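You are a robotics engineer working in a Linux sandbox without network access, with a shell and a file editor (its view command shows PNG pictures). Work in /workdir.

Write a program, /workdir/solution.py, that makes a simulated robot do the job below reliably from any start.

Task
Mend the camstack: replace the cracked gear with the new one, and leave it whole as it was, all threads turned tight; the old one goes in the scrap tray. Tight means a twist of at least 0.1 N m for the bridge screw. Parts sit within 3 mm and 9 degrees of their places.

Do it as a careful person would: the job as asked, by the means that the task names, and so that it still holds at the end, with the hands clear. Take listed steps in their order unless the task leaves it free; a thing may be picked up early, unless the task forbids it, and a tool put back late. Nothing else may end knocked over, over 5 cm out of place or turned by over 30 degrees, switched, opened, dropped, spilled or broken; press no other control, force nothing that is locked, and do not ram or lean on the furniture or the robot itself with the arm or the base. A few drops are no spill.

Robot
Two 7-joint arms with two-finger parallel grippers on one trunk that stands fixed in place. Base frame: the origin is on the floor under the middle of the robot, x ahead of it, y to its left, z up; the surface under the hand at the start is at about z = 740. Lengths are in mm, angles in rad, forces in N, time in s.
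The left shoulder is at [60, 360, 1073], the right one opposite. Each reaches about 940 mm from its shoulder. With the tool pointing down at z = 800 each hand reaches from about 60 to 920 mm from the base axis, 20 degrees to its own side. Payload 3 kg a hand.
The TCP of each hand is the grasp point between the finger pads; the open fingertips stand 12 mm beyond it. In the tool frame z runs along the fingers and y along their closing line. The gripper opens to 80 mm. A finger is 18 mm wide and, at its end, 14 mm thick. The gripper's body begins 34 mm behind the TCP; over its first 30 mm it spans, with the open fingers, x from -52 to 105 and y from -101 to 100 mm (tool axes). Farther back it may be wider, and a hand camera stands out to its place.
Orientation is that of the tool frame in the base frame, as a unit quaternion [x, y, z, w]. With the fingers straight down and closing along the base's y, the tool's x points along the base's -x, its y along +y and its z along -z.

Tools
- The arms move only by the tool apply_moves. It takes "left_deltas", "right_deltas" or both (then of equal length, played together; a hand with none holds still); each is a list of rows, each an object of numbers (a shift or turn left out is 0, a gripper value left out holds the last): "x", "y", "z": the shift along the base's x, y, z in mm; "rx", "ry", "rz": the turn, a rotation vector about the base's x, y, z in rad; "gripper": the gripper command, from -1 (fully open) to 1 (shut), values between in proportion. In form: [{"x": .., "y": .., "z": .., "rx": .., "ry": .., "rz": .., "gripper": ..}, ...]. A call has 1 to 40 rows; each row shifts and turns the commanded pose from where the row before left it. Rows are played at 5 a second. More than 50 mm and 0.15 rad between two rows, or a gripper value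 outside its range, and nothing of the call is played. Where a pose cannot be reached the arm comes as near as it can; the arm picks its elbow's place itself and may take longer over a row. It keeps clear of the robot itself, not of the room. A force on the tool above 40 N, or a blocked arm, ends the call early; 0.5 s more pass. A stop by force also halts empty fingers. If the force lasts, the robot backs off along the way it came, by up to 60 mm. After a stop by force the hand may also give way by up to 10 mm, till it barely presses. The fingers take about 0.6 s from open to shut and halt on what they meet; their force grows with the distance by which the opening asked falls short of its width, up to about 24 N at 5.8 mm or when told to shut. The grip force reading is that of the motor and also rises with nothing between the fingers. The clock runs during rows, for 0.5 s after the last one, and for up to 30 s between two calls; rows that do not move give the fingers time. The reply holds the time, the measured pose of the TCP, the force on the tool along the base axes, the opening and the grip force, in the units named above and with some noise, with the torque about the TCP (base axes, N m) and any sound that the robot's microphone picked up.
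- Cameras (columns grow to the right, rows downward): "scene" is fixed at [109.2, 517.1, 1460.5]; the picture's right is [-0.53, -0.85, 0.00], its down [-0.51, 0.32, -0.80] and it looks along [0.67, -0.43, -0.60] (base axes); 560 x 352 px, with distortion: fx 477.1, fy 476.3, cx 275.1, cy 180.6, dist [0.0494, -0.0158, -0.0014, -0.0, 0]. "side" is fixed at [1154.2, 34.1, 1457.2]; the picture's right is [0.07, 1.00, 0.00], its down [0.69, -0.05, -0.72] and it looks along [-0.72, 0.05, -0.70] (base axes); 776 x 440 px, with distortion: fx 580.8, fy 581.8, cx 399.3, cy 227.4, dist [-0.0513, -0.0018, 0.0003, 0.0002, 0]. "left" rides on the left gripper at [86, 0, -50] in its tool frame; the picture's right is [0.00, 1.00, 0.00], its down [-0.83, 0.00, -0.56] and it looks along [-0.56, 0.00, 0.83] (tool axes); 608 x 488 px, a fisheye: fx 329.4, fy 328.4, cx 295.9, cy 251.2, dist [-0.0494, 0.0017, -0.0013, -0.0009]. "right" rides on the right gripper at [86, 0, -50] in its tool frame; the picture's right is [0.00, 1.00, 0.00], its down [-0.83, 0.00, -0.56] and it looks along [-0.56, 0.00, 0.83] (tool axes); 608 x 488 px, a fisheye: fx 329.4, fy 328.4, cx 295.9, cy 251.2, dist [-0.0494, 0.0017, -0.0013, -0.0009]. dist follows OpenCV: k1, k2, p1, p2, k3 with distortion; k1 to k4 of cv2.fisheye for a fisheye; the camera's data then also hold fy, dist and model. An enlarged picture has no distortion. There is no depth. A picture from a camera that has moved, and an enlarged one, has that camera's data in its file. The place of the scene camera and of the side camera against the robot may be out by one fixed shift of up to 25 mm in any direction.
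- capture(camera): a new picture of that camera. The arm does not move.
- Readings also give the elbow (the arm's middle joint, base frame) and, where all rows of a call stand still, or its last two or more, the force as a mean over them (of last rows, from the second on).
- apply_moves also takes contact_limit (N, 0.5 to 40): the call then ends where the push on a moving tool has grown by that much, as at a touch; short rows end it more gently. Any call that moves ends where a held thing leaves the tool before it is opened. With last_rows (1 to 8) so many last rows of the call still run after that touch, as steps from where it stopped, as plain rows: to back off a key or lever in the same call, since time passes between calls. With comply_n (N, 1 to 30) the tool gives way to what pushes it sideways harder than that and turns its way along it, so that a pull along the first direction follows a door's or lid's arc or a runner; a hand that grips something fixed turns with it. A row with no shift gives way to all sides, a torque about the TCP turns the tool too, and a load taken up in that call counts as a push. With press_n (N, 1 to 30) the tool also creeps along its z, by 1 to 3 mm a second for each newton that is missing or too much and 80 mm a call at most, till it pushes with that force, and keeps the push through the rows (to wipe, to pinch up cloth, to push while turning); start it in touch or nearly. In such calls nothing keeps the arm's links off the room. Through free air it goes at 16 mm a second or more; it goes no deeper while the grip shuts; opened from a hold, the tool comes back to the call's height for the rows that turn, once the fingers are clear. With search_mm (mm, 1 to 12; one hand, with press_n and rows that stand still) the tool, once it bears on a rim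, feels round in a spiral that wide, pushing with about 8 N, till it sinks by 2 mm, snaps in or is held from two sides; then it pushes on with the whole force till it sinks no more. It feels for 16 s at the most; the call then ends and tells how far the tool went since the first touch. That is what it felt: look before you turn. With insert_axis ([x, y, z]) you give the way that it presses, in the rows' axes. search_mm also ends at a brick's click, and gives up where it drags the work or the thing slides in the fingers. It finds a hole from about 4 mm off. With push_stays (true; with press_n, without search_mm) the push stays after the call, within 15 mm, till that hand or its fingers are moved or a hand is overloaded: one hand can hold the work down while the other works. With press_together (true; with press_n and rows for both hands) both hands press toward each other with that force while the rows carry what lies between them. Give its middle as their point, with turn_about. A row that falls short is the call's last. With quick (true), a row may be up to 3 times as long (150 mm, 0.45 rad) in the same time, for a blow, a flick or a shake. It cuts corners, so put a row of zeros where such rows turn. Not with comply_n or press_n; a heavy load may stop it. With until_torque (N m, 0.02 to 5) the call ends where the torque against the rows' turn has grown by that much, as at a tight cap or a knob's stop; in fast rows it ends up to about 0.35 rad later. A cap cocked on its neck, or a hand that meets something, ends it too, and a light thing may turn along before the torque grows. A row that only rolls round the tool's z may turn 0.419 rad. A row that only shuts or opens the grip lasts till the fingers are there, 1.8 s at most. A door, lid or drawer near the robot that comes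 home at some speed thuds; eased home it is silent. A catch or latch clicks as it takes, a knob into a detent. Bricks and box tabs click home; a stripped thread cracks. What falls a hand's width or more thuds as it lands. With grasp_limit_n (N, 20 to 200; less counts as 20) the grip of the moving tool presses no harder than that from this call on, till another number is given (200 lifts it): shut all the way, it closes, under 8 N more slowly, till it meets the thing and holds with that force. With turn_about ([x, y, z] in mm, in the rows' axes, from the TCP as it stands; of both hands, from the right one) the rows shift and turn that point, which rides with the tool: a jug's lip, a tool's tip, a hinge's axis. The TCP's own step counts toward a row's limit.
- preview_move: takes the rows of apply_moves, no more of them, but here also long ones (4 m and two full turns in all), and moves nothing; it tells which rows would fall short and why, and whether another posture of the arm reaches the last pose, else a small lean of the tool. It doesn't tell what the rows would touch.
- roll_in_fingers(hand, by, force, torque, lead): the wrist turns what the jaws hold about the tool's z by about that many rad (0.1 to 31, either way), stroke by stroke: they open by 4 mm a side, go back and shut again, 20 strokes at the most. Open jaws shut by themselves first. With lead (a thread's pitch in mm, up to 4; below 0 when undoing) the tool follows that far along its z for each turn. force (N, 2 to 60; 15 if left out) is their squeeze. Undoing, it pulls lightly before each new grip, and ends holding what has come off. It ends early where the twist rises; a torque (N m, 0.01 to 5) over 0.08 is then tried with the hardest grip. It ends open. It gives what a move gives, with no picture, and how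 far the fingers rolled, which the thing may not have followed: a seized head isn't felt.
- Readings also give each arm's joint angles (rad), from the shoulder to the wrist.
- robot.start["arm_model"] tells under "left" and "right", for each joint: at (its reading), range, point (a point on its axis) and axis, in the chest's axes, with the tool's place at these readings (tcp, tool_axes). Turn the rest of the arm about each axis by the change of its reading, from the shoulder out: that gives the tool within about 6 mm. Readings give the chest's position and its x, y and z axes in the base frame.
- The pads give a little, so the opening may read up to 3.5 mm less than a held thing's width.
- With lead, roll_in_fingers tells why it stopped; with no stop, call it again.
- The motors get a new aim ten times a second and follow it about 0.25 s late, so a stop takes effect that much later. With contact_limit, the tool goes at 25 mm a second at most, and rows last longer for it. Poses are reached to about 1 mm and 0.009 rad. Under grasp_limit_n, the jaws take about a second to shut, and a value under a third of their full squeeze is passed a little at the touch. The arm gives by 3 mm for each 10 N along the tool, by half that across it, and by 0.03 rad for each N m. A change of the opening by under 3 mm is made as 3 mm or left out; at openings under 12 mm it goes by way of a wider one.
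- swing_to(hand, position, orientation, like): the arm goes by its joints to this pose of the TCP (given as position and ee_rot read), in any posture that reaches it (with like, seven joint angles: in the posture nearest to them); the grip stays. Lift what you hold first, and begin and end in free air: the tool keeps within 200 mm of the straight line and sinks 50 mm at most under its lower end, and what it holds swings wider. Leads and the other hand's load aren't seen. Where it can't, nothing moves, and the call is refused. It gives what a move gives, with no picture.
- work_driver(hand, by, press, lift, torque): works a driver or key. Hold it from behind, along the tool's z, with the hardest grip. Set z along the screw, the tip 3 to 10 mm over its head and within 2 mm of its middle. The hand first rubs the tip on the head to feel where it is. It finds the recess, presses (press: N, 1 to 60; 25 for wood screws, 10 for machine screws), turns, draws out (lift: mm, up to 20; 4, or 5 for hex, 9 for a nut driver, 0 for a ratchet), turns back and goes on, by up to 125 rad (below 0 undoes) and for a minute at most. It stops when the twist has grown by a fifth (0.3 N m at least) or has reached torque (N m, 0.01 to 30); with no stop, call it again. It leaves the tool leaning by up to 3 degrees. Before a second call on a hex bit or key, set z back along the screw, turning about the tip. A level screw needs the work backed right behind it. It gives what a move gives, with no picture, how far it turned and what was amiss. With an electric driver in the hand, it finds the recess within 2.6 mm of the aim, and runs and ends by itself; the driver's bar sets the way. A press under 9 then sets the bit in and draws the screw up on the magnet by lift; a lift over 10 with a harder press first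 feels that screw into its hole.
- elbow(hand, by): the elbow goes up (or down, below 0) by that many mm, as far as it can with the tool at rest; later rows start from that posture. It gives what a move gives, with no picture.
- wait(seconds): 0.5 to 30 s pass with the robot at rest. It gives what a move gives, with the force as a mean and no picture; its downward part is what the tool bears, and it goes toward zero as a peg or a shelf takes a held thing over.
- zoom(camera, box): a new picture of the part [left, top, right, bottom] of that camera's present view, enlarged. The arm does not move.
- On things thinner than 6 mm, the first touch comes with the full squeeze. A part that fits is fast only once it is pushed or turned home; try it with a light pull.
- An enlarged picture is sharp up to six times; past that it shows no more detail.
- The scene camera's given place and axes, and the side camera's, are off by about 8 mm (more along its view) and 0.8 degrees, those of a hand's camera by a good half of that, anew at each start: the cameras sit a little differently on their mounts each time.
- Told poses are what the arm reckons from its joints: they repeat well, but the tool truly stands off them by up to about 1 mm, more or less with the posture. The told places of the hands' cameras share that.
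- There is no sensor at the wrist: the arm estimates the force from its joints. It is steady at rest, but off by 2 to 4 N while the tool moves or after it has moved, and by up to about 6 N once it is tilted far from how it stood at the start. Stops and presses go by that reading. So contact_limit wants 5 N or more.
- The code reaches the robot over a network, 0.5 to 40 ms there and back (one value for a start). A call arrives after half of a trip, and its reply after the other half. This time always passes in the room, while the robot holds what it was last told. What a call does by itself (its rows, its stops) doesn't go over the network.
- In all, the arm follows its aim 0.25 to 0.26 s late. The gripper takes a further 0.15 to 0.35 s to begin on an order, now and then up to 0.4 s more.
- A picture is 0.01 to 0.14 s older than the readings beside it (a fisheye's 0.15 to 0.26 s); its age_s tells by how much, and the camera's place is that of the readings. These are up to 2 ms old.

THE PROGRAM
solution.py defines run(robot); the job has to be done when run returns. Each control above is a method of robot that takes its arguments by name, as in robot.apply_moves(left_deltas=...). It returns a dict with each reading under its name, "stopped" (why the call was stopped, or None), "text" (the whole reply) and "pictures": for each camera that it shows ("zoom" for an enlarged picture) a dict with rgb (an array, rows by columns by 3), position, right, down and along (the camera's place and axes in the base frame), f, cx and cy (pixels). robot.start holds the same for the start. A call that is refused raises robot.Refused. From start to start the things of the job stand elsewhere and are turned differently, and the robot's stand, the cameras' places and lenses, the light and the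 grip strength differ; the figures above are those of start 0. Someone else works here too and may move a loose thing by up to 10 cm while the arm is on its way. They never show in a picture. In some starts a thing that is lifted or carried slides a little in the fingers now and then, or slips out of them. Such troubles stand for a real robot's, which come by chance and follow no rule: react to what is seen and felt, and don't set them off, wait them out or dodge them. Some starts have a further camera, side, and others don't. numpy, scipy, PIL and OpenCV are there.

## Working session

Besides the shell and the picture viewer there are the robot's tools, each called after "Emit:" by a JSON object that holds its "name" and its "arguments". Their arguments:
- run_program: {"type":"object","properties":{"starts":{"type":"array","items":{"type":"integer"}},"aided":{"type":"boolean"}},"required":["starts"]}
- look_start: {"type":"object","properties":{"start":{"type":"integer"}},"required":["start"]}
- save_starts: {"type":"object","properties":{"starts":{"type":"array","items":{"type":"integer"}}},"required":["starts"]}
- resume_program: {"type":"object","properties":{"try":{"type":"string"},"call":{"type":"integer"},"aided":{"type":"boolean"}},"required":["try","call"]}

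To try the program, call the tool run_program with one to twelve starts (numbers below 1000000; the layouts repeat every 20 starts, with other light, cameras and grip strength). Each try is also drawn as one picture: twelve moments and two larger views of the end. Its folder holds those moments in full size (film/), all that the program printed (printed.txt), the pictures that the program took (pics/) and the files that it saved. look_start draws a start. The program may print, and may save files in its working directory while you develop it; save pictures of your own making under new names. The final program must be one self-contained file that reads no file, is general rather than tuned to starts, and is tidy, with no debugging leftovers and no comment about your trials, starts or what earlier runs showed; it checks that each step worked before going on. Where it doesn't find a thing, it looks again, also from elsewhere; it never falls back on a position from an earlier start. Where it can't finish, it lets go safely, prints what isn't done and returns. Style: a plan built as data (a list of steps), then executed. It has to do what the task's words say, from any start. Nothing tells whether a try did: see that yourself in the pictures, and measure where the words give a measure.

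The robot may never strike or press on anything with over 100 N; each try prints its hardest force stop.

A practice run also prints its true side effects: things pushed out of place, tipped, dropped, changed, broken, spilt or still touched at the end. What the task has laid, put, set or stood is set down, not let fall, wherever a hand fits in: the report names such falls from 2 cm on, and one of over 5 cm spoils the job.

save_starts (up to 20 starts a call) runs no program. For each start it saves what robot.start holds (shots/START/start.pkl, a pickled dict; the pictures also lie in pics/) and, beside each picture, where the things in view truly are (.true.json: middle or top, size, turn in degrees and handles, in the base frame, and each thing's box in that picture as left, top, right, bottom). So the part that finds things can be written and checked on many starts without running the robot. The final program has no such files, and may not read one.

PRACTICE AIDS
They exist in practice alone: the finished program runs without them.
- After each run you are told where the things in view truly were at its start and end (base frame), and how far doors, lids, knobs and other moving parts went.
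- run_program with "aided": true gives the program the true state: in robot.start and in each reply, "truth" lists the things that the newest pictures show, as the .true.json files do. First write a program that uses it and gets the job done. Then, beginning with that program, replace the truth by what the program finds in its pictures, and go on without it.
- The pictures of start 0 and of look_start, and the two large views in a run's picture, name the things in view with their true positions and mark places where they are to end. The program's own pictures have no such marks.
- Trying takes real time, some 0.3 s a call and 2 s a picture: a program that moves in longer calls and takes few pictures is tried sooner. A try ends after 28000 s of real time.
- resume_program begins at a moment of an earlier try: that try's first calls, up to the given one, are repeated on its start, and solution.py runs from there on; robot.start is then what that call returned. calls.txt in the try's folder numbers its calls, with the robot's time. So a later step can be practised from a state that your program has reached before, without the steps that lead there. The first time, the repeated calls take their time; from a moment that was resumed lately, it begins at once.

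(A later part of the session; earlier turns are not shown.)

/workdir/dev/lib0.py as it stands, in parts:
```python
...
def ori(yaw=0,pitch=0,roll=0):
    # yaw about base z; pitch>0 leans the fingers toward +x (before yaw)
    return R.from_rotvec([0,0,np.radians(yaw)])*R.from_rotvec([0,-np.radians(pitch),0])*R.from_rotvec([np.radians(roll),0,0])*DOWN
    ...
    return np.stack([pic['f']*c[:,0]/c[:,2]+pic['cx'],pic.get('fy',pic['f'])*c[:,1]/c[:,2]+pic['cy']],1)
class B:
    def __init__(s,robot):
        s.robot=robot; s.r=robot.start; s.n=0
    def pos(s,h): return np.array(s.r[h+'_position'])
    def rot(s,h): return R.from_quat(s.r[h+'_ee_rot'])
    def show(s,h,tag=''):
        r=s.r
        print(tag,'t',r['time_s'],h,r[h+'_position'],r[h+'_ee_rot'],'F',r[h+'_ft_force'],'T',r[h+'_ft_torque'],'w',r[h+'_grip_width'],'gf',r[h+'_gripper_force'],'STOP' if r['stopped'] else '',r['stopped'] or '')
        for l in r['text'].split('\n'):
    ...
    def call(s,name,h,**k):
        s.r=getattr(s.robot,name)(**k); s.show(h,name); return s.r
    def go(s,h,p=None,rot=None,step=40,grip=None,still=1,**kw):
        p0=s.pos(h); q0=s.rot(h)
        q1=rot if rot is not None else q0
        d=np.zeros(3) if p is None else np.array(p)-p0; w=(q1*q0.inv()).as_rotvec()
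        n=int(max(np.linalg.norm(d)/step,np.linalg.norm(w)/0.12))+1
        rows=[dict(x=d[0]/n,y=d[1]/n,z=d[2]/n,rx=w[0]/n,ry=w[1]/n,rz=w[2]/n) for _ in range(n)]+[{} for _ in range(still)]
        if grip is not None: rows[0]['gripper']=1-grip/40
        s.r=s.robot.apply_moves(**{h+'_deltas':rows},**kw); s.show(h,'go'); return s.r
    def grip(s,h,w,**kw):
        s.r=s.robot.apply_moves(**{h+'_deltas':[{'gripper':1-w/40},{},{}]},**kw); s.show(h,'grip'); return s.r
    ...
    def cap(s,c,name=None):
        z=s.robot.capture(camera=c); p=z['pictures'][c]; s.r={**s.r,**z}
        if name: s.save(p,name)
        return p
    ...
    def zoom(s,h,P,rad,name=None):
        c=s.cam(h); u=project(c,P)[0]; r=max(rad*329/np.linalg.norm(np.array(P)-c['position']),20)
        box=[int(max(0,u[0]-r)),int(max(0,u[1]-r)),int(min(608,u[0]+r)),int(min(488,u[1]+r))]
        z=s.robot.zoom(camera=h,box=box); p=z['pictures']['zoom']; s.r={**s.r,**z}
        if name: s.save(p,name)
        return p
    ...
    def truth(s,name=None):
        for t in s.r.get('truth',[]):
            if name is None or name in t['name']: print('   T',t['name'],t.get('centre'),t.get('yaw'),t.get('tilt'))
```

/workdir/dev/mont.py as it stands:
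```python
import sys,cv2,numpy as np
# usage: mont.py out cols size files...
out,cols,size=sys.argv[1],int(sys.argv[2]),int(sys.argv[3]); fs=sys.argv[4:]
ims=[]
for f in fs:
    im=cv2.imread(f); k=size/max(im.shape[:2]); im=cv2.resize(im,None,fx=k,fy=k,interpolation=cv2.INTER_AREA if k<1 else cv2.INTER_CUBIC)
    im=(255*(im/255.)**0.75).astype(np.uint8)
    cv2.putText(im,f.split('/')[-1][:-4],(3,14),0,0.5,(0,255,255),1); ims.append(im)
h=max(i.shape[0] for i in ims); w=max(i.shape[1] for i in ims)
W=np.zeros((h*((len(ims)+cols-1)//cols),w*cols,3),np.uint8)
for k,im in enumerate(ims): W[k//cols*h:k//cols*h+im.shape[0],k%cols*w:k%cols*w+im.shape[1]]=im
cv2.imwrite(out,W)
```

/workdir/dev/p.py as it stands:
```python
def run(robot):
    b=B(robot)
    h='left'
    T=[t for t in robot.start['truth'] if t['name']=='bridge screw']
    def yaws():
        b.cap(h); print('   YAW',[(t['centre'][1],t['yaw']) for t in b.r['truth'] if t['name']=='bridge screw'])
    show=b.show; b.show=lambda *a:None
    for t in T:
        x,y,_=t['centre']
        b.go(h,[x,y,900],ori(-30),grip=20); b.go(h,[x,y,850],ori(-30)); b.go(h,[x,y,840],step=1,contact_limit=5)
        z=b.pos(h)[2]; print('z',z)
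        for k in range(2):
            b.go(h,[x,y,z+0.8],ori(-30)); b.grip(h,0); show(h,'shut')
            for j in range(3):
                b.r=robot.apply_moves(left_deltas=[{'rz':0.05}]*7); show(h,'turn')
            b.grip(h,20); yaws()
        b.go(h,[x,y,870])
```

Emit:
{"name": "run_program", "arguments": {"starts": [0,3,4], "aided": true}}

```text
start 0: the program ran to its end; ended at 58 s after 36 calls; force stops 0; side effects: none; picture: runs/008_start0/film.png
truly, at the start (base frame, mm): new gear middle [717.0, -88.0, 747.0], turned 34.0 degrees; red zigzag cam middle [680.0, 100.0, 783.0], turned -90.0 degrees; yellow scallop cam middle [680.0, 100.0, 794.0], turned -90.0 degrees; green blind hem cam middle [680.0, 100.0, 805.0], turned -90.0 degrees; blue wave cam middle [680.0, 100.0, 816.0], turned -90.0 degrees; bearing bridge middle [680.0, 100.0, 827.0], turned -90.0 degrees; bridge screw middle [680.0, 152.0, 826.0], turned -90.0 degrees; bridge screw middle [680.0, 48.0, 826.0], turned -90.0 degrees; cracked gear middle [680.0, 100.0, 771.0], turned -90.0 degrees; scrap top [545.0, -176.0, 744.0], turned -53.0 degrees; scrap tray middle [545.0, -176.0, 754.0], turned -53.0 degrees; leaflet middle [847.0, 221.0, 873.0], turned -84.0 degrees; screw block middle [670.0, 420.0, 745.0], turned 0.0 degrees; cross screwdriver middle [827.0, -139.0, 755.0], turned 104.0 degrees
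truly, at the end (base frame, mm): new gear middle [717.0, -88.0, 747.0], turned 34.0 degrees; red zigzag cam middle [680.0, 100.0, 783.0], turned -90.0 degrees; yellow scallop cam middle [680.0, 100.0, 794.0], turned -90.0 degrees; green blind hem cam middle [680.0, 100.0, 805.0], turned -90.0 degrees; blue wave cam middle [680.0, 100.0, 816.0], turned -90.0 degrees; bearing bridge middle [680.0, 100.0, 827.0], turned -90.0 degrees; bridge screw middle [680.0, 152.0, 827.0], turned 20.0 degrees; bridge screw middle [680.0, 48.0, 826.0], turned -80.0 degrees; cracked gear middle [680.0, 100.0, 771.0], turned -90.0 degrees; scrap top [545.0, -176.0, 744.0], turned -53.0 degrees; leaflet middle [847.0, 221.0, 873.0], turned -84.0 degrees; cross screwdriver middle [827.0, -139.0, 755.0], turned 104.0 degrees; scrap tray middle [545.0, -176.0, 754.0], turned -53.0 degrees; screw block middle [670.0, 420.0, 745.0], turned 0.0 degrees
z 843.2
shut t 8.8 left [680.2, 152.3, 844.4] [0.258, 0.966, 0.0, 0.0] F [-0.4, 0.6, -0.3] T [0.02, -0.12, 0.11] w 9.3 gf 23.8  
turn t 10.8 left [680.3, 152.4, 844.4] [0.086, 0.996, -0.001, 0.0] F [-0.9, 0.5, 1.2] T [-0.05, -0.2, -0.14] w 9.0 gf 24.1  
turn t 12.7 left [680.3, 152.5, 844.5] [-0.085, 0.996, -0.001, 0.0] F [0.1, -0.1, -0.9] T [0.09, 0.03, 0.03] w 9.0 gf 23.8  
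turn t 14.6 left [680.2, 152.6, 844.5] [-0.262, 0.965, -0.001, 0.001] F [0.4, -1.0, -0.1] T [0.16, -0.03, 0.02] w 9.0 gf 24.0  
   YAW [(152.0, -38.0), (48.0, -90.0)]
shut t 20.4 left [680.9, 151.6, 843.5] [0.26, 0.966, 0.003, 0.001] F [1.2, 3.2, 1.5] T [-0.19, -0.13, 0.01] w 9.6 gf 24.2  
turn t 22.3 left [680.9, 152.0, 843.3] [0.09, 0.996, 0.002, 0.001] F [2.1, 2.3, 1.0] T [0.21, -0.06, 0.03] w 9.6 gf 24.0  
turn t 24.3 left [680.8, 152.3, 843.3] [-0.085, 0.996, 0.002, 0.002] F [1.3, 3.2, 1.5] T [0.22, -0.19, -0.01] w 9.6 gf 24.6  
turn t 26.2 left [680.7, 152.5, 843.4] [-0.255, 0.967, 0.003, 0.002] F [1.7, 5.0, 1.4] T [0.12, -0.17, -0.05] w 9.6 gf 23.6  
   YAW [(152.0, 20.0), (48.0, -90.0)]
z 843.1
shut t 38.2 left [680.5, 47.9, 844.2] [0.26, 0.965, 0.001, -0.002] F [0.8, 1.8, 0.6] T [-0.03, -0.12, -0.04] w 9.3 gf 24.1  
turn t 40.2 left [680.6, 48.1, 844.2] [0.09, 0.996, 0.001, -0.001] F [1.8, 2.4, 1.7] T [0.01, -0.02, -0.22] w 9.3 gf 23.8  
turn t 42.1 left [680.0, 48.2, 844.2] [-0.085, 0.996, 0.001, -0.001] F [0.3, 0.8, 0.3] T [0.0, -0.11, -0.05] w 9.6 gf 24.3  
turn t 44.0 left [680.0, 48.4, 844.2] [-0.259, 0.966, -0.001, 0.001] F [1.5, 0.7, 0.2] T [0.05, 0.23, -0.03] w 9.0 gf 24.2  
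   YAW [(152.0, 20.0), (48.0, -82.0)]
shut t 49.4 left [680.2, 47.9, 844.0] [0.261, 0.965, 0.003, 0.001] F [1.6, 1.7, 1.0] T [-0.08, 0.08, -0.12] w 9.3 gf 23.6  
turn t 51.4 left [680.1, 48.1, 844.2] [0.09, 0.996, 0.0, -0.001] F [0.0, 0.3, -0.1] T [-0.01, -0.07, -0.03] w 9.0 gf 24.0  
turn t 53.3 left [680.1, 48.3, 844.1] [-0.087, 0.996, 0.0, -0.001] F [-0.2, -0.8, -0.9] T [0.07, -0.22, -0.12] w 9.6 gf 23.7  
turn t 55.2 left [679.8, 48.1, 844.1] [-0.258, 0.966, 0.002, -0.001] F [-1.3, 1.4, 1.3] T [-0.02, -0.13, 0.01] w 9.0 gf 24.2  
   YAW [(152.0, 20.0), (48.0, -80.0)]

start 3: the program ran to its end; ended at 55 s after 36 calls; force stops 0; side effects: none; picture: runs/008_start3/film.png
truly, at the start (base frame, mm): new gear middle [747.0, -124.0, 747.0], turned 112.0 degrees; red zigzag cam middle [680.0, 50.0, 783.0], turned -90.0 degrees; yellow scallop cam middle [680.0, 50.0, 794.0], turned -90.0 degrees; green blind hem cam middle [680.0, 50.0, 805.0], turned -90.0 degrees; blue wave cam middle [680.0, 50.0, 816.0], turned -90.0 degrees; bearing bridge middle [680.0, 50.0, 827.0], turned -90.0 degrees; bridge screw middle [680.0, 102.0, 826.0], turned -90.0 degrees; bridge screw middle [680.0, -2.0, 826.0], turned -90.0 degrees; cracked gear middle [680.0, 50.0, 771.0], turned -90.0 degrees; scrap top [554.0, -123.0, 744.0], turned 49.0 degrees; scrap tray middle [554.0, -123.0, 754.0], turned 49.0 degrees; screw block middle [670.0, 370.0, 745.0], turned 0.0 degrees; cross screwdriver middle [718.0, -297.0, 755.0], turned 65.0 degrees; leaflet middle [908.0, 162.0, 873.0], turned -86.0 degrees
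truly, at the end (base frame, mm): new gear middle [747.0, -124.0, 747.0], turned 112.0 degrees; red zigzag cam middle [680.0, 50.0, 783.0], turned -90.0 degrees; yellow scallop cam middle [680.0, 50.0, 794.0], turned -90.0 degrees; green blind hem cam middle [680.0, 50.0, 805.0], turned -90.0 degrees; blue wave cam middle [680.0, 50.0, 816.0], turned -90.0 degrees; bearing bridge middle [680.0, 50.0, 827.0], turned -90.0 degrees; bridge screw middle [680.0, 102.0, 827.0], turned 24.0 degrees; bridge screw middle [680.0, -2.0, 826.0], turned -79.0 degrees; cracked gear middle [680.0, 50.0, 771.0], turned -90.0 degrees; scrap top [554.0, -123.0, 744.0], turned 49.0 degrees; scrap tray middle [554.0, -123.0, 754.0], turned 49.0 degrees; leaflet middle [908.0, 162.0, 873.0], turned -86.0 degrees; cross screwdriver middle [718.0, -297.0, 755.0], turned 65.0 degrees; screw block middle [670.0, 370.0, 745.0], turned 0.0 degrees
z 843.5
shut t 8.2 left [680.8, 102.0, 844.7] [0.258, 0.966, -0.003, -0.001] F [-0.1, -2.2, 0.1] T [-0.04, 0.01, 0.02] w 9.2 gf 29.6  
turn t 10.1 left [680.7, 102.2, 844.7] [0.088, 0.996, -0.001, 0.0] F [-1.1, -0.4, 0.1] T [-0.12, -0.14, 0.01] w 9.0 gf 29.3  
turn t 12.0 left [680.7, 102.5, 844.7] [-0.09, 0.996, 0.0, 0.0] F [1.2, 1.2, -0.1] T [-0.18, 0.01, 0.07] w 9.0 gf 28.9  
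turn t 13.9 left [680.6, 102.7, 844.7] [-0.261, 0.965, -0.003, 0.003] F [-0.3, 2.0, 1.0] T [-0.09, -0.22, -0.09] w 9.0 gf 29.4  
   YAW [(102.0, -36.0), (-2.0, -90.0)]
shut t 19.5 left [680.2, 102.0, 844.3] [0.261, 0.965, 0.003, 0.0] F [-0.3, 0.1, 0.9] T [-0.21, 0.13, -0.02] w 9.2 gf 29.2  
turn t 21.4 left [680.2, 102.1, 844.4] [0.089, 0.996, 0.002, -0.001] F [0.0, -0.7, 1.7] T [-0.25, -0.06, -0.08] w 9.2 gf 28.4  
turn t 23.3 left [680.3, 102.2, 844.5] [-0.084, 0.997, 0.001, -0.002] F [-0.2, -0.7, 1.0] T [-0.01, -0.04, 0.01] w 9.2 gf 29.4  
turn t 25.2 left [680.4, 102.6, 844.5] [-0.259, 0.966, 0.0, -0.002] F [-0.8, -1.2, -1.0] T [-0.15, -0.06, 0.03] w 9.2 gf 29.1  
   YAW [(102.0, 24.0), (-2.0, -90.0)]
z 843.3
shut t 35.5 left [680.2, -1.7, 844.2] [0.255, 0.967, -0.002, 0.0] F [-0.9, 0.0, 0.0] T [-0.06, -0.01, 0.13] w 9.2 gf 28.9  
turn t 37.4 left [680.2, -1.7, 844.2] [0.085, 0.996, 0.002, 0.002] F [0.3, 2.0, 1.0] T [-0.01, -0.2, 0.08] w 9.0 gf 29.0  
turn t 39.3 left [679.8, -1.7, 844.2] [-0.09, 0.996, 0.002, -0.001] F [-2.9, 2.0, 1.3] T [-0.14, 0.0, -0.19] w 9.5 gf 28.6  
turn t 41.2 left [679.6, -1.9, 844.2] [-0.262, 0.965, 0.001, 0.003] F [0.2, 0.2, -0.9] T [-0.01, 0.15, 0.05] w 9.0 gf 28.9  
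   YAW [(102.0, 24.0), (-2.0, -81.0)]
shut t 46.8 left [680.1, -1.8, 844.2] [0.261, 0.965, 0.001, -0.002] F [0.9, 2.4, 0.8] T [-0.49, -0.03, 0.04] w 9.2 gf 29.0  
turn t 48.7 left [680.3, -1.8, 844.2] [0.091, 0.996, 0.0, -0.001] F [0.5, 2.7, 0.8] T [-0.04, -0.19, -0.23] w 9.0 gf 28.5  
turn t 50.6 left [679.9, -1.8, 844.3] [-0.085, 0.996, 0.001, -0.003] F [-1.3, 1.9, 1.3] T [-0.18, 0.12, -0.16] w 9.5 gf 28.9  
turn t 52.5 left [679.8, -1.9, 844.3] [-0.257, 0.966, -0.001, -0.002] F [-1.2, -0.7, 0.3] T [0.02, -0.01, -0.07] w 9.0 gf 29.1  
   YAW [(102.0, 24.0), (-2.0, -79.0)]

start 4: the program ran to its end; ended at 55 s after 36 calls; force stops 0; side effects: none; picture: runs/008_start4/film.png
truly, at the start (base frame, mm): new gear middle [677.0, -72.0, 747.0], turned 149.0 degrees; red zigzag cam middle [680.0, 100.0, 783.0], turned -90.0 degrees; yellow scallop cam middle [680.0, 100.0, 794.0], turned -90.0 degrees; green blind hem cam middle [680.0, 100.0, 805.0], turned -90.0 degrees; blue wave cam middle [680.0, 100.0, 816.0], turned -90.0 degrees; bearing bridge middle [680.0, 100.0, 827.0], turned -90.0 degrees; bridge screw middle [680.0, 152.0, 826.0], turned -90.0 degrees; bridge screw middle [680.0, 48.0, 826.0], turned -90.0 degrees; cracked gear middle [680.0, 100.0, 771.0], turned -90.0 degrees; scrap top [545.0, -189.0, 744.0], turned -82.0 degrees; screw block middle [670.0, 420.0, 745.0], turned 0.0 degrees; scrap tray middle [545.0, -189.0, 754.0], turned -82.0 degrees; cross screwdriver middle [701.0, -226.0, 755.0], turned 114.0 degrees; leaflet middle [951.0, 161.0, 873.0], turned -86.0 degrees
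truly, at the end (base frame, mm): new gear middle [677.0, -72.0, 747.0], turned 149.0 degrees; red zigzag cam middle [680.0, 100.0, 783.0], turned -90.0 degrees; yellow scallop cam middle [680.0, 100.0, 794.0], turned -90.0 degrees; green blind hem cam middle [680.0, 100.0, 805.0], turned -90.0 degrees; blue wave cam middle [680.0, 100.0, 816.0], turned -90.0 degrees; bearing bridge middle [680.0, 100.0, 827.0], turned -90.0 degrees; bridge screw middle [680.0, 152.0, 827.0], turned 22.0 degrees; bridge screw middle [680.0, 48.0, 826.0], turned -80.0 degrees; cracked gear middle [680.0, 100.0, 771.0], turned -90.0 degrees; scrap top [545.0, -189.0, 744.0], turned -82.0 degrees; leaflet middle [951.0, 161.0, 873.0], turned -86.0 degrees; scrap tray middle [545.0, -189.0, 754.0], turned -82.0 degrees; cross screwdriver middle [701.0, -226.0, 755.0], turned 114.0 degrees; screw block middle [670.0, 420.0, 745.0], turned 0.0 degrees
z 843.4
shut t 7.8 left [680.4, 152.1, 844.5] [0.259, 0.966, 0.001, 0.004] F [0.9, 1.3, 1.1] T [0.11, -0.04, 0.01] w 9.3 gf 28.7  
turn t 9.7 left [680.6, 152.2, 844.5] [0.085, 0.996, 0.001, 0.004] F [0.4, -0.8, 1.7] T [0.25, -0.11, -0.1] w 9.0 gf 28.8  
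turn t 11.6 left [680.5, 152.5, 844.4] [-0.088, 0.996, -0.002, 0.001] F [1.5, -0.1, 0.5] T [0.17, 0.01, -0.05] w 9.0 gf 29.0  
turn t 13.5 left [680.4, 152.6, 844.5] [-0.26, 0.966, -0.001, 0.001] F [0.4, -0.9, 0.7] T [0.34, -0.05, 0.28] w 9.0 gf 29.0  
   YAW [(152.0, -37.0), (48.0, -90.0)]
shut t 19.1 left [680.8, 152.1, 844.3] [0.257, 0.966, 0.0, 0.003] F [2.0, 2.3, 0.9] T [0.15, -0.13, 0.23] w 9.3 gf 29.0  
turn t 21.0 left [680.9, 152.3, 844.4] [0.086, 0.996, 0.002, 0.001] F [2.1, 2.1, 1.3] T [0.26, 0.02, 0.18] w 9.1 gf 29.1  
turn t 22.9 left [680.9, 152.5, 844.5] [-0.09, 0.996, 0.003, 0.002] F [2.7, 2.6, 2.8] T [0.31, 0.05, 0.13] w 9.1 gf 29.0  
turn t 24.8 left [680.7, 152.7, 844.6] [-0.26, 0.966, 0.003, 0.002] F [0.3, 3.5, 0.4] T [0.13, -0.22, 0.17] w 9.1 gf 28.9  
   YAW [(152.0, 22.0), (48.0, -90.0)]
z 843.4
shut t 35.7 left [680.3, 48.3, 844.3] [0.26, 0.965, -0.001, 0.002] F [0.2, 3.0, 1.3] T [-0.09, -0.03, 0.07] w 9.3 gf 29.3  
turn t 37.6 left [680.2, 48.5, 844.5] [0.091, 0.996, -0.001, 0.004] F [0.3, -0.3, 1.7] T [0.08, -0.09, 0.22] w 9.1 gf 28.8  
turn t 39.5 left [680.2, 48.5, 844.5] [-0.086, 0.996, 0.0, 0.004] F [1.2, -1.9, 0.1] T [0.23, 0.12, 0.11] w 9.6 gf 28.8  
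turn t 41.4 left [680.2, 48.5, 844.5] [-0.258, 0.966, 0.001, 0.004] F [-0.1, 2.4, 1.3] T [0.09, -0.17, 0.05] w 9.0 gf 28.6  
   YAW [(152.0, 22.0), (48.0, -81.0)]
shut t 47.0 left [680.4, 48.4, 844.2] [0.26, 0.966, 0.002, 0.001] F [0.4, -1.3, 0.1] T [0.58, -0.03, 0.13] w 9.3 gf 29.0  
turn t 48.9 left [680.2, 48.5, 844.5] [0.09, 0.996, 0.002, 0.001] F [0.2, -1.0, -0.1] T [0.04, -0.11, 0.01] w 9.0 gf 29.1  
turn t 50.8 left [680.2, 48.5, 844.5] [-0.086, 0.996, 0.002, 0.001] F [0.6, -2.0, 0.0] T [0.34, -0.03, -0.05] w 9.6 gf 28.6  
turn t 52.7 left [680.3, 48.3, 844.3] [-0.26, 0.966, 0.002, 0.0] F [0.4, -2.1, -0.6] T [0.45, -0.09, 0.0] w 9.0 gf 29.1  
   YAW [(152.0, 22.0), (48.0, -80.0)]
```

```bash
cd /workdir; sed -i "s/for t in T:/for t in T[::-1]:/; s/; show(h,'shut')//; s/; show(h,'turn')//" dev/p.py; cat dev/lib0.py dev/p.py > solution.py
```

```text
(no output)
```

Emit:
{"name": "run_program", "arguments": {"starts": [6], "aided": true}}

```text
start 6: the program ran to its end; ended at 56 s after 36 calls; force stops 0; side effects: none; picture: runs/009_start6/film.png
truly, at the start (base frame, mm): new gear middle [758.0, -129.0, 747.0], turned -17.0 degrees; red zigzag cam middle [680.0, 0.0, 783.0], turned -90.0 degrees; yellow scallop cam middle [680.0, 0.0, 794.0], turned -90.0 degrees; green blind hem cam middle [680.0, 0.0, 805.0], turned -90.0 degrees; blue wave cam middle [680.0, 0.0, 816.0], turned -90.0 degrees; bearing bridge middle [680.0, 0.0, 827.0], turned -90.0 degrees; bridge screw middle [680.0, 52.0, 826.0], turned -90.0 degrees; bridge screw middle [680.0, -52.0, 826.0], turned -90.0 degrees; cracked gear middle [680.0, 0.0, 771.0], turned -90.0 degrees; scrap top [616.0, -214.0, 744.0], turned 103.0 degrees; screw block middle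 [670.0, 320.0, 745.0], turned 0.0 degrees; scrap tray middle [616.0, -214.0, 754.0], turned 103.0 degrees; leaflet middle [930.0, 94.0, 873.0], turned -84.0 degrees; cross screwdriver middle [774.0, -298.0, 755.0], turned 90.0 degrees
truly, at the end (base frame, mm): new gear middle [758.0, -129.0, 747.0], turned -17.0 degrees; red zigzag cam middle [680.0, 0.0, 783.0], turned -90.0 degrees; yellow scallop cam middle [680.0, 0.0, 794.0], turned -90.0 degrees; green blind hem cam middle [680.0, 0.0, 805.0], turned -90.0 degrees; blue wave cam middle [680.0, 0.0, 816.0], turned -90.0 degrees; bearing bridge middle [680.0, 0.0, 827.0], turned -90.0 degrees; bridge screw middle [680.0, 52.0, 826.0], turned -81.0 degrees; bridge screw middle [680.0, -52.0, 827.0], turned 24.0 degrees; cracked gear middle [680.0, 0.0, 771.0], turned -90.0 degrees; scrap top [616.0, -214.0, 744.0], turned 103.0 degrees; leaflet middle [930.0, 94.0, 873.0], turned -84.0 degrees; screw block middle [670.0, 320.0, 745.0], turned 0.0 degrees; scrap tray middle [616.0, -214.0, 754.0], turned 103.0 degrees; cross screwdriver middle [774.0, -298.0, 755.0], turned 90.0 degrees
z 843.4
   YAW [(52.0, -90.0), (-52.0, -36.0)]
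   YAW [(52.0, -90.0), (-52.0, 24.0)]
z 843.3
   YAW [(52.0, -83.0), (-52.0, 24.0)]
   YAW [(52.0, -81.0), (-52.0, 24.0)]
```

```bash
cd /workdir; cat > dev/p.py <<'E'
def run(robot):
    b=B(robot)
    h='left'
    T=[t for t in robot.start['truth'] if t['name']=='bridge screw']
    def yaws(tag):
        b.cap(h); print(tag,'YAW',[(t['centre'][1:],t['yaw']) for t in b.r['truth'] if 'bridge' in t['name']])
    show=b.show; b.show=lambda *a:None
    def turn(i,deg):
        x,y,_=T[i]['centre']
        b.go(h,[x,y,856],ori(-deg/2),grip=20); b.go(h,[x,y,844.2],ori(-deg/2)); b.grip(h,0)
        b.r=robot.apply_moves(left_deltas=[{'rz':np.radians(deg)/20}]*20)
        b.grip(h,20); yaws((i,deg)); b.go(h,[x,y,856])
    b.go(h,np.array(T[0]['centre'])+[0,0,70])
    for i,d in [(0,12),(1,12),(0,12),(1,12),(0,20),(1,20),(0,30),(1,30),(0,60),(1,60),(0,120),(1,120),(0,-150),(1,60),(0,-150),(1,60)]: turn(i,d)
E
cat dev/lib0.py dev/p.py > solution.py
```

```text
(no output)
```

Emit:
{"name": "run_program", "arguments": {"starts": [0], "aided": true}}

```text
start 0: the program ran to its end; ended at 187 s after 113 calls; force stops 0; side effects: none; picture: runs/010_start0/film.png
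truly, at the start (base frame, mm): new gear middle [717.0, -88.0, 747.0], turned 34.0 degrees; red zigzag cam middle [680.0, 100.0, 783.0], turned -90.0 degrees; yellow scallop cam middle [680.0, 100.0, 794.0], turned -90.0 degrees; green blind hem cam middle [680.0, 100.0, 805.0], turned -90.0 degrees; blue wave cam middle [680.0, 100.0, 816.0], turned -90.0 degrees; bearing bridge middle [680.0, 100.0, 827.0], turned -90.0 degrees; bridge screw middle [680.0, 152.0, 826.0], turned -90.0 degrees; bridge screw middle [680.0, 48.0, 826.0], turned -90.0 degrees; cracked gear middle [680.0, 100.0, 771.0], turned -90.0 degrees; scrap top [545.0, -176.0, 744.0], turned -53.0 degrees; scrap tray middle [545.0, -176.0, 754.0], turned -53.0 degrees; leaflet middle [847.0, 221.0, 873.0], turned -84.0 degrees; screw block middle [670.0, 420.0, 745.0], turned 0.0 degrees; cross screwdriver middle [827.0, -139.0, 755.0], turned 104.0 degrees
truly, at the end (base frame, mm): new gear middle [717.0, -88.0, 747.0], turned 34.0 degrees; red zigzag cam middle [680.0, 100.0, 783.0], turned -90.0 degrees; yellow scallop cam middle [680.0, 100.0, 794.0], turned -90.0 degrees; green blind hem cam middle [680.0, 100.0, 805.0], turned -90.0 degrees; blue wave cam middle [680.0, 100.0, 816.0], turned -90.0 degrees; bearing bridge middle [680.0, 100.0, 827.0], turned -90.0 degrees; bridge screw middle [680.0, 152.0, 827.0], turned -74.0 degrees; bridge screw middle [680.0, 48.0, 827.0], turned -91.0 degrees; cracked gear middle [680.0, 100.0, 771.0], turned -90.0 degrees; scrap top [545.0, -176.0, 744.0], turned -53.0 degrees; leaflet middle [847.0, 221.0, 873.0], turned -84.0 degrees; cross screwdriver middle [827.0, -139.0, 755.0], turned 104.0 degrees; scrap tray middle [545.0, -176.0,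 754.0], turned -53.0 degrees; screw block middle [670.0, 420.0, 745.0], turned 0.0 degrees
(0, 12) YAW [([100.0, 827.0], -90.0), ([152.0, 826.0], -82.0), ([48.0, 826.0], -90.0)]
(1, 12) YAW [([100.0, 827.0], -90.0), ([152.0, 826.0], -82.0), ([48.0, 826.0], -83.0)]
(0, 12) YAW [([100.0, 827.0], -90.0), ([152.0, 826.0], -81.0), ([48.0, 826.0], -83.0)]
(1, 12) YAW [([100.0, 827.0], -90.0), ([152.0, 826.0], -81.0), ([48.0, 826.0], -81.0)]
(0, 20) YAW [([100.0, 827.0], -90.0), ([152.0, 827.0], -61.0), ([48.0, 826.0], -81.0)]
(1, 20) YAW [([100.0, 827.0], -90.0), ([152.0, 827.0], -61.0), ([48.0, 827.0], -62.0)]
(0, 30) YAW [([100.0, 827.0], -90.0), ([152.0, 827.0], -31.0), ([48.0, 827.0], -62.0)]
(1, 30) YAW [([100.0, 827.0], -90.0), ([152.0, 827.0], -31.0), ([48.0, 827.0], -33.0)]
(0, 60) YAW [([100.0, 827.0], -90.0), ([152.0, 827.0], 29.0), ([48.0, 827.0], -33.0)]
(1, 60) YAW [([100.0, 827.0], -90.0), ([152.0, 827.0], 29.0), ([48.0, 827.0], 27.0)]
(0, 120) YAW [([100.0, 827.0], -90.0), ([152.0, 827.0], 149.0), ([48.0, 827.0], 27.0)]
(1, 120) YAW [([100.0, 827.0], -90.0), ([152.0, 827.0], 149.0), ([48.0, 827.0], 147.0)]
(0, -150) YAW [([100.0, 827.0], -90.0), ([152.0, 827.0], -1.0), ([48.0, 827.0], 147.0)]
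(1, 60) YAW [([100.0, 827.0], -90.0), ([152.0, 827.0], -1.0), ([48.0, 827.0], -152.0)]
(0, -150) YAW [([100.0, 827.0], -90.0), ([152.0, 827.0], -74.0), ([48.0, 827.0], -152.0)]
(1, 60) YAW [([100.0, 827.0], -90.0), ([152.0, 827.0], -74.0), ([48.0, 827.0], -91.0)]
```

```bash
cd /workdir; python3 - <<'E'
s=open('dev/lib0.py').read()
s=s.replace("class B:","LOG=open('log.txt','w')\nimport builtins\ndef print(*a): builtins.print(*a,file=LOG,flush=True)\nclass B:")
open('dev/lib0.py','w').write(s)
E
cat > dev/p.py <<'E'
def run(robot):
    b=B(robot)
    T={t['name']:t for t in robot.start['truth']}
    d=T['cross screwdriver']; psi=d['yaw']; u=np.array([np.cos(np.radians(psi)),np.sin(np.radians(psi)),0]); c=np.array(d['centre'],float); c[2]=755.5
    g=c+(-102+74)*u
    b.go('left',[480,250,1080])
    b.go('right',g+[-40,0,150],ori(psi-180,0)); b.zoom('right',c,110,'d0')
    b.go('right',g+[0,0,60],ori(psi-180,0,0),grip=55)
    b.go('right',g,ori(psi-180,0,0)); b.grip('right',0); b.cap('right','d1')
    b.go('right',g+[0,0,150],step=20); b.truth('driver')
    H=np.array([520,-20,930.])
    b.go('right',[520,-150,950],ori(45,0))
    b.go('right',H,ori(45,90)); b.cap('right','d2'); b.truth('driver')
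    b.go('left',H+[0,0,130],ori(-135),grip=55); b.zoom('left',H,110,'d3')
    b.go('left',H+[0,0,130],ori(-45),grip=55); b.zoom('left',H,110,'d4')
    b.go('left',H+[0,0,130],ori(-135),grip=55)
    b.go('left',H+[0,0,60],ori(-135)); b.go('left',H+[0,0,36],step=2,contact_limit=5); b.cap('left','d5'); b.cap('scene','s5')
    b.grip('left',0); b.grip('right',60); b.go('right',H-[60,60,0]); b.go('right',[450,-250,1000],ori(0,30))
    b.zoom('left',b.pos('left')-[0,0,90],100,'d6'); b.zoom('left',b.pos('left')-[0,0,170],20,'d7'); b.cap('left'); b.truth('driver')
    b.go('left',[560,100,1040],ori(0)); b.cap('left'); b.truth('driver')
E
cat dev/lib0.py dev/p.py > solution.py
```

```text
(no output)
```

Emit:
{"name": "run_program", "arguments": {"starts": [4], "aided": true}}

```text
start 4: the program ran to its end; ended at 46 s after 29 calls; force stops 0; side effects: cs driver is still touched; picture: runs/011_start4/film.png
truly, at the start (base frame, mm): new gear middle [677.0, -72.0, 747.0], turned 149.0 degrees; red zigzag cam middle [680.0, 100.0, 783.0], turned -90.0 degrees; yellow scallop cam middle [680.0, 100.0, 794.0], turned -90.0 degrees; green blind hem cam middle [680.0, 100.0, 805.0], turned -90.0 degrees; blue wave cam middle [680.0, 100.0, 816.0], turned -90.0 degrees; bearing bridge middle [680.0, 100.0, 827.0], turned -90.0 degrees; bridge screw middle [680.0, 152.0, 826.0], turned -90.0 degrees; bridge screw middle [680.0, 48.0, 826.0], turned -90.0 degrees; cracked gear middle [680.0, 100.0, 771.0], turned -90.0 degrees; scrap top [545.0, -189.0, 744.0], turned -82.0 degrees; screw block middle [670.0, 420.0, 745.0], turned 0.0 degrees; scrap tray middle [545.0, -189.0, 754.0], turned -82.0 degrees; cross screwdriver middle [701.0, -226.0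, 755.0], turned 114.0 degrees; leaflet middle [951.0, 161.0, 873.0], turned -86.0 degrees
truly, at the end (base frame, mm): new gear middle [677.0, -72.0, 747.0], turned 149.0 degrees; red zigzag cam middle [680.0, 100.0, 783.0], turned -90.0 degrees; yellow scallop cam middle [680.0, 100.0, 794.0], turned -90.0 degrees; green blind hem cam middle [680.0, 100.0, 805.0], turned -90.0 degrees; blue wave cam middle [680.0, 100.0, 816.0], turned -90.0 degrees; bearing bridge middle [680.0, 100.0, 827.0], turned -90.0 degrees; bridge screw middle [680.0, 152.0, 826.0], turned -90.0 degrees; bridge screw middle [680.0, 48.0, 826.0], turned -90.0 degrees; cracked gear middle [680.0, 100.0, 771.0], turned -90.0 degrees; scrap top [545.0, -189.0, 744.0], turned -82.0 degrees; cross screwdriver middle [561.0, 99.0, 974.0], turned -82.0 degrees; scrap tray middle [545.0, -189.0, 754.0], turned -82.0 degrees; leaflet middle [951.0, 161.0, 873.0], turned -86.0 degrees; screw block middle [670.0, 420.0, 745.0], turned 0.0 degrees
```

```bash
cd /workdir; d=runs/011_start4; cut -c1-200 $d/log.txt; python3 dev/mont.py v/a.png 3 450 $d/{d0,d1,d2,d3,d4,d5,s5,d6,d7}.png
```

```text
go t 1.4 left [479.8, 249.7, 1079.8] [-0.001, 1.0, 0.0, 0.001] F [0.7, -0.5, 1.4] T [0.17, -0.22, 0.19] w 80.0 gf 0.0  
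go t 4.1 right [672.1, -252.5, 904.9] [0.546, 0.838, -0.001, -0.002] F [0.4, 0.9, 0.3] T [-0.06, 0.01, 0.1] w 80.0 gf 0.1  
go t 5.4 right [712.9, -251.7, 815.6] [0.545, 0.838, 0.0, 0.003] F [-0.1, 1.4, 0.9] T [-0.29, 0.03, 0.11] w 55.0 gf 0.0  
go t 6.5 right [712.2, -251.3, 756.0] [0.542, 0.841, -0.001, 0.0] F [0.2, 0.8, 0.1] T [-0.1, -0.17, 0.05] w 55.0 gf 0.1  
grip t 8.1 right [712.1, -251.4, 756.0] [0.542, 0.841, -0.001, 0.0] F [-0.1, 0.5, -0.1] T [-0.02, -0.14, 0.09] w 29.0 gf 29.1  
go t 10.4 right [711.6, -250.9, 904.8] [0.542, 0.841, -0.001, 0.0] F [0.0, 0.9, -1.9] T [-0.03, 0.05, 0.1] w 29.0 gf 29.4  
   T cross screwdriver [701.0, -226.0, 904.0] 114.0 1
go t 14.5 right [519.8, -150.7, 951.4] [-0.381, 0.925, -0.001, -0.002] F [0.4, -0.5, -1.5] T [0.17, -0.04, 0.08] w 29.0 gf 29.2  
go t 18.3 right [519.5, -21.2, 930.3] [-0.272, 0.653, 0.272, 0.653] F [-0.1, 1.2, 0.3] T [0.45, -0.16, -0.17] w 29.0 gf 29.5  
   T cross screwdriver [520.0, -20.0, 903.0] 101.0 90
go t 23.1 left [519.6, -20.3, 1060.0] [0.925, 0.38, 0.0, -0.001] F [1.8, 0.3, 0.8] T [0.14, 0.15, 0.12] w 55.0 gf 0.0  
go t 26.6 left [520.0, -20.3, 1059.8] [0.382, 0.924, -0.001, 0.0] F [0.8, 1.0, 2.2] T [-0.09, 0.0, 0.21] w 55.0 gf 0.0  
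go t 30.2 left [520.0, -20.1, 1060.2] [0.923, 0.384, 0.0, 0.002] F [-0.3, -2.5, 0.1] T [0.44, -0.17, 0.17] w 55.0 gf 0.1  
go t 31.3 left [519.8, -19.9, 990.1] [0.925, 0.381, -0.001, 0.0] F [0.8, -1.3, 1.0] T [0.16, -0.13, 0.18] w 55.0 gf 0.1  
go t 34.6 left [520.6, -20.3, 969.0] [0.925, 0.381, 0.001, 0.002] F [0.3, -1.8, 0.6] T [0.07, 0.06, 0.07] w 55.0 gf 0.1 STOP stopped in row 14 (left hand): the force on the tool changed by as much as 
   | stopped in row 14 (left hand): the force on the tool changed by as much as was asked; the commanded pose now lies on the row's line, as far along as the tool got
grip t 36.2 left [520.8, -20.5, 968.8] [0.925, 0.38, 0.001, 0.002] F [0.9, -2.7, 0.1] T [0.09, 0.03, 0.09] w 33.6 gf 28.7  
grip t 37.7 right [519.4, -21.4, 928.4] [-0.272, 0.653, 0.272, 0.653] F [-1.4, 1.1, 2.0] T [0.15, 0.0, -0.37] w 59.8 gf 0.1  
go t 39.0 right [460.3, -80.2, 929.9] [-0.271, 0.654, 0.271, 0.653] F [0.1, 2.6, 1.8] T [0.02, -0.08, -0.17] w 59.8 gf 0.1  
go t 41.3 right [458.6, -112.2, 941.7] [-0.231, 0.731, 0.233, 0.599] F [-0.8, 3.1, 1.8] T [0.1, 0.09, -0.17] w 59.8 gf 0.1  
   | right hand out of reach, approached as far as the arm can: row 3 (row 3: joint 5, 7 at its end (1 is at the shoulder); short by 14.0 mm and 0.105 rad)
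   T cross screwdriver [520.0, -20.0, 901.0] 134.0 90
go t 46.1 left [560.7, 99.9, 1041.4] [0.0, 1.0, 0.0, 0.0] F [0.7, -1.4, -0.6] T [0.05, 0.11, 0.14] w 33.6 gf 29.5  
   T cross screwdriver [561.0, 99.0, 974.0] -82.0 90
```

View /workdir/v/a.png

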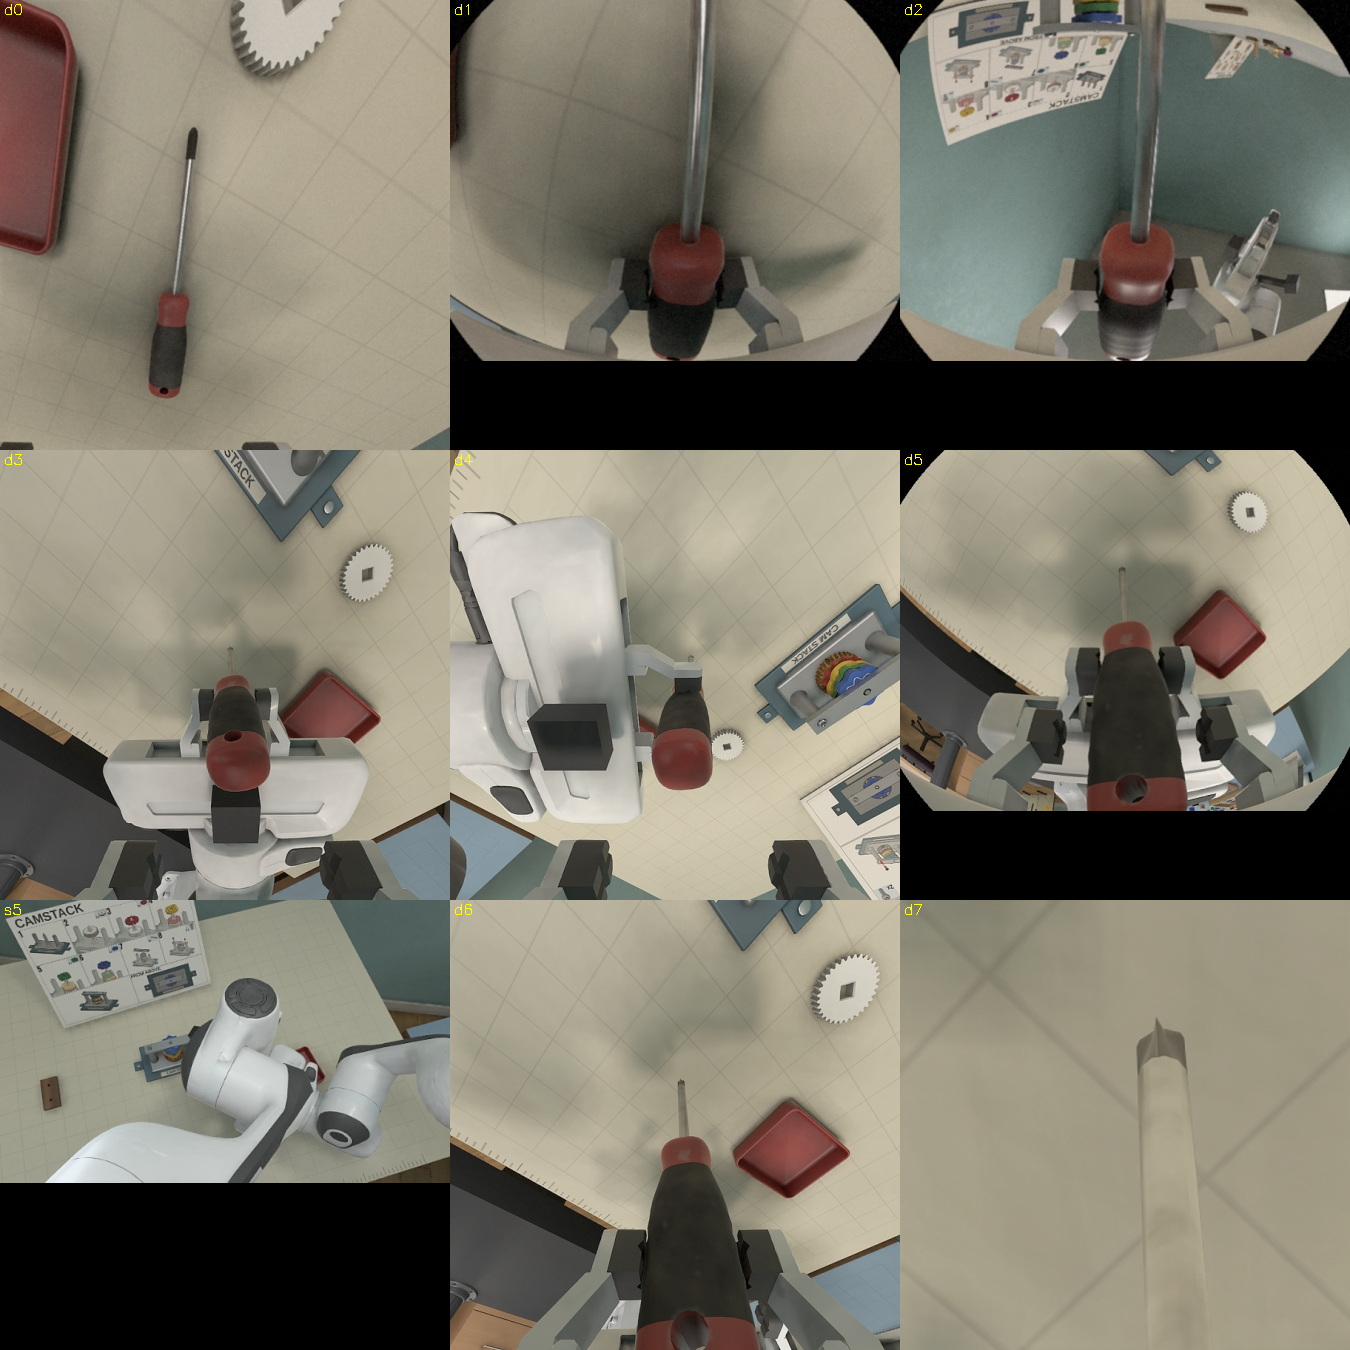

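```bash
cd /workdir; cat > dev/p.py <<'E'
def run(robot):
    b=B(robot); h='left'
    b.go('right',[420,-150,960],ori(45,80)); b.go('right',[450,-250,1000],ori(30,40))
    def wd(y,by,**k):
        b.go(h,[680,y,1030],ori(-60)); b.go(h,[680,y,1010.5],ori(-60)); b.zoom(h,[680,y,837],15,'w%d_%d'%(y,abs(by)))
        b.call('work_driver',h,hand=h,by=by,press=10,**k); b.cap(h); b.truth('bridge s'); b.truth('driver')
        b.go(h,b.pos(h)+[0,0,25])
    wd(152,-3); wd(48,-3); wd(152,8,torque=0.3); wd(48,8,torque=0.3); wd(152,2,torque=0.5)
E
cat dev/lib0.py dev/p.py > solution.py
```

```text
(no output)
```

Emit:
{"name": "resume_program", "arguments": {"try": "011_start4", "call": 29, "aided": true}}

```text
start 4: the program crashed; ended at 53 s after 6 calls; force stops 0; side effects: cs driver is still touched; picture: runs/012_start4/film.png
truly, at the start (base frame, mm): new gear middle [677.0, -72.0, 747.0], turned 149.0 degrees; red zigzag cam middle [680.0, 100.0, 783.0], turned -90.0 degrees; yellow scallop cam middle [680.0, 100.0, 794.0], turned -90.0 degrees; green blind hem cam middle [680.0, 100.0, 805.0], turned -90.0 degrees; blue wave cam middle [680.0, 100.0, 816.0], turned -90.0 degrees; bearing bridge middle [680.0, 100.0, 827.0], turned -90.0 degrees; bridge screw middle [680.0, 152.0, 826.0], turned -90.0 degrees; bridge screw middle [680.0, 48.0, 826.0], turned -90.0 degrees; cracked gear middle [680.0, 100.0, 771.0], turned -90.0 degrees; scrap top [545.0, -189.0, 744.0], turned -82.0 degrees; screw block middle [670.0, 420.0, 745.0], turned 0.0 degrees; scrap tray middle [545.0, -189.0, 754.0], turned -82.0 degrees; cross screwdriver middle [701.0, -226.0, 755.0], turned 114.0 degrees; leaflet middle [951.0, 161.0, 873.0], turned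 -86.0 degrees
truly, at the end (base frame, mm): new gear middle [677.0, -72.0, 747.0], turned 149.0 degrees; red zigzag cam middle [680.0, 100.0, 783.0], turned -90.0 degrees; yellow scallop cam middle [680.0, 100.0, 794.0], turned -90.0 degrees; green blind hem cam middle [680.0, 100.0, 805.0], turned -90.0 degrees; blue wave cam middle [680.0, 100.0, 816.0], turned -90.0 degrees; bearing bridge middle [680.0, 100.0, 827.0], turned -90.0 degrees; bridge screw middle [680.0, 152.0, 826.0], turned -90.0 degrees; bridge screw middle [680.0, 48.0, 826.0], turned -90.0 degrees; cracked gear middle [680.0, 100.0, 771.0], turned -90.0 degrees; scrap top [545.0, -189.0, 744.0], turned -82.0 degrees; cross screwdriver middle [680.0, 151.0, 943.0], turned -124.0 degrees; scrap tray middle [545.0, -189.0, 754.0], turned -82.0 degrees; leaflet middle [951.0, 161.0, 873.0], turned -86.0 degrees; screw block middle [670.0, 420.0, 745.0], turned 0.0 degrees
Traceback (most recent call last):
  File "solution.py", line 72, in run
    wd(152,-3); wd(48,-3); wd(152,8,torque=0.3); wd(48,8,torque=0.3); wd(152,2,torque=0.5)
    ~~^^^^^^^^
  File "solution.py", line 70, in wd
    b.call('work_driver',h,hand=h,by=by,press=10,**k); b.cap(h); b.truth('bridge s'); b.truth('driver')
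    ~~~~~~^^^^^^^^^^^^^^^^^^^^^^^^^^^^^^^^^^^^^^^^^^^
  File "solution.py", line 30, in call
    s.r=getattr(s.robot,name)(**k); s.show(h,name); return s.r
        ~~~~~~~~~~~~~~~~~~~~~^^^^^
Refused: null is not a number from 0 to 20
```

```bash
cd /workdir; sed -i "s/by=by,press=10,\*\*k/by=by,press=10,lift=4,**k/; s/wd(152,-3); wd(48,-3)/wd(152,-3,torque=1.0); wd(48,-3,torque=1.0)/" dev/p.py; cat dev/lib0.py dev/p.py > solution.py
```

```text
(no output)
```

Emit:
{"name": "resume_program", "arguments": {"try": "011_start4", "call": 29, "aided": true}}

```text
start 4: the program ran to its end; ended at 383 s after 32 calls; force stops 0; side effects: cs driver is still touched; picture: runs/013_start4/film.png
truly, at the start (base frame, mm): new gear middle [677.0, -72.0, 747.0], turned 149.0 degrees; red zigzag cam middle [680.0, 100.0, 783.0], turned -90.0 degrees; yellow scallop cam middle [680.0, 100.0, 794.0], turned -90.0 degrees; green blind hem cam middle [680.0, 100.0, 805.0], turned -90.0 degrees; blue wave cam middle [680.0, 100.0, 816.0], turned -90.0 degrees; bearing bridge middle [680.0, 100.0, 827.0], turned -90.0 degrees; bridge screw middle [680.0, 152.0, 826.0], turned -90.0 degrees; bridge screw middle [680.0, 48.0, 826.0], turned -90.0 degrees; cracked gear middle [680.0, 100.0, 771.0], turned -90.0 degrees; scrap top [545.0, -189.0, 744.0], turned -82.0 degrees; screw block middle [670.0, 420.0, 745.0], turned 0.0 degrees; scrap tray middle [545.0, -189.0, 754.0], turned -82.0 degrees; cross screwdriver middle [701.0, -226.0, 755.0], turned 114.0 degrees; leaflet middle [951.0, 161.0, 873.0], turned -86.0 degrees
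truly, at the end (base frame, mm): new gear middle [677.0, -72.0, 747.0], turned 149.0 degrees; red zigzag cam middle [680.0, 100.0, 783.0], turned -90.0 degrees; yellow scallop cam middle [680.0, 100.0, 794.0], turned -90.0 degrees; green blind hem cam middle [680.0, 100.0, 805.0], turned -90.0 degrees; blue wave cam middle [680.0, 100.0, 816.0], turned -90.0 degrees; bearing bridge middle [680.0, 100.0, 827.0], turned -90.0 degrees; bridge screw middle [680.0, 152.0, 826.0], turned -90.0 degrees; bridge screw middle [680.0, 48.0, 826.0], turned -90.0 degrees; cracked gear middle [680.0, 100.0, 771.0], turned -90.0 degrees; scrap top [545.0, -189.0, 744.0], turned -82.0 degrees; cross screwdriver middle [671.0, 156.0, 958.0], turned -112.0 degrees; scrap tray middle [545.0, -189.0, 754.0], turned -82.0 degrees; leaflet middle [951.0, 161.0, 873.0], turned -86.0 degrees; screw block middle [670.0, 420.0, 745.0], turned 0.0 degrees
```

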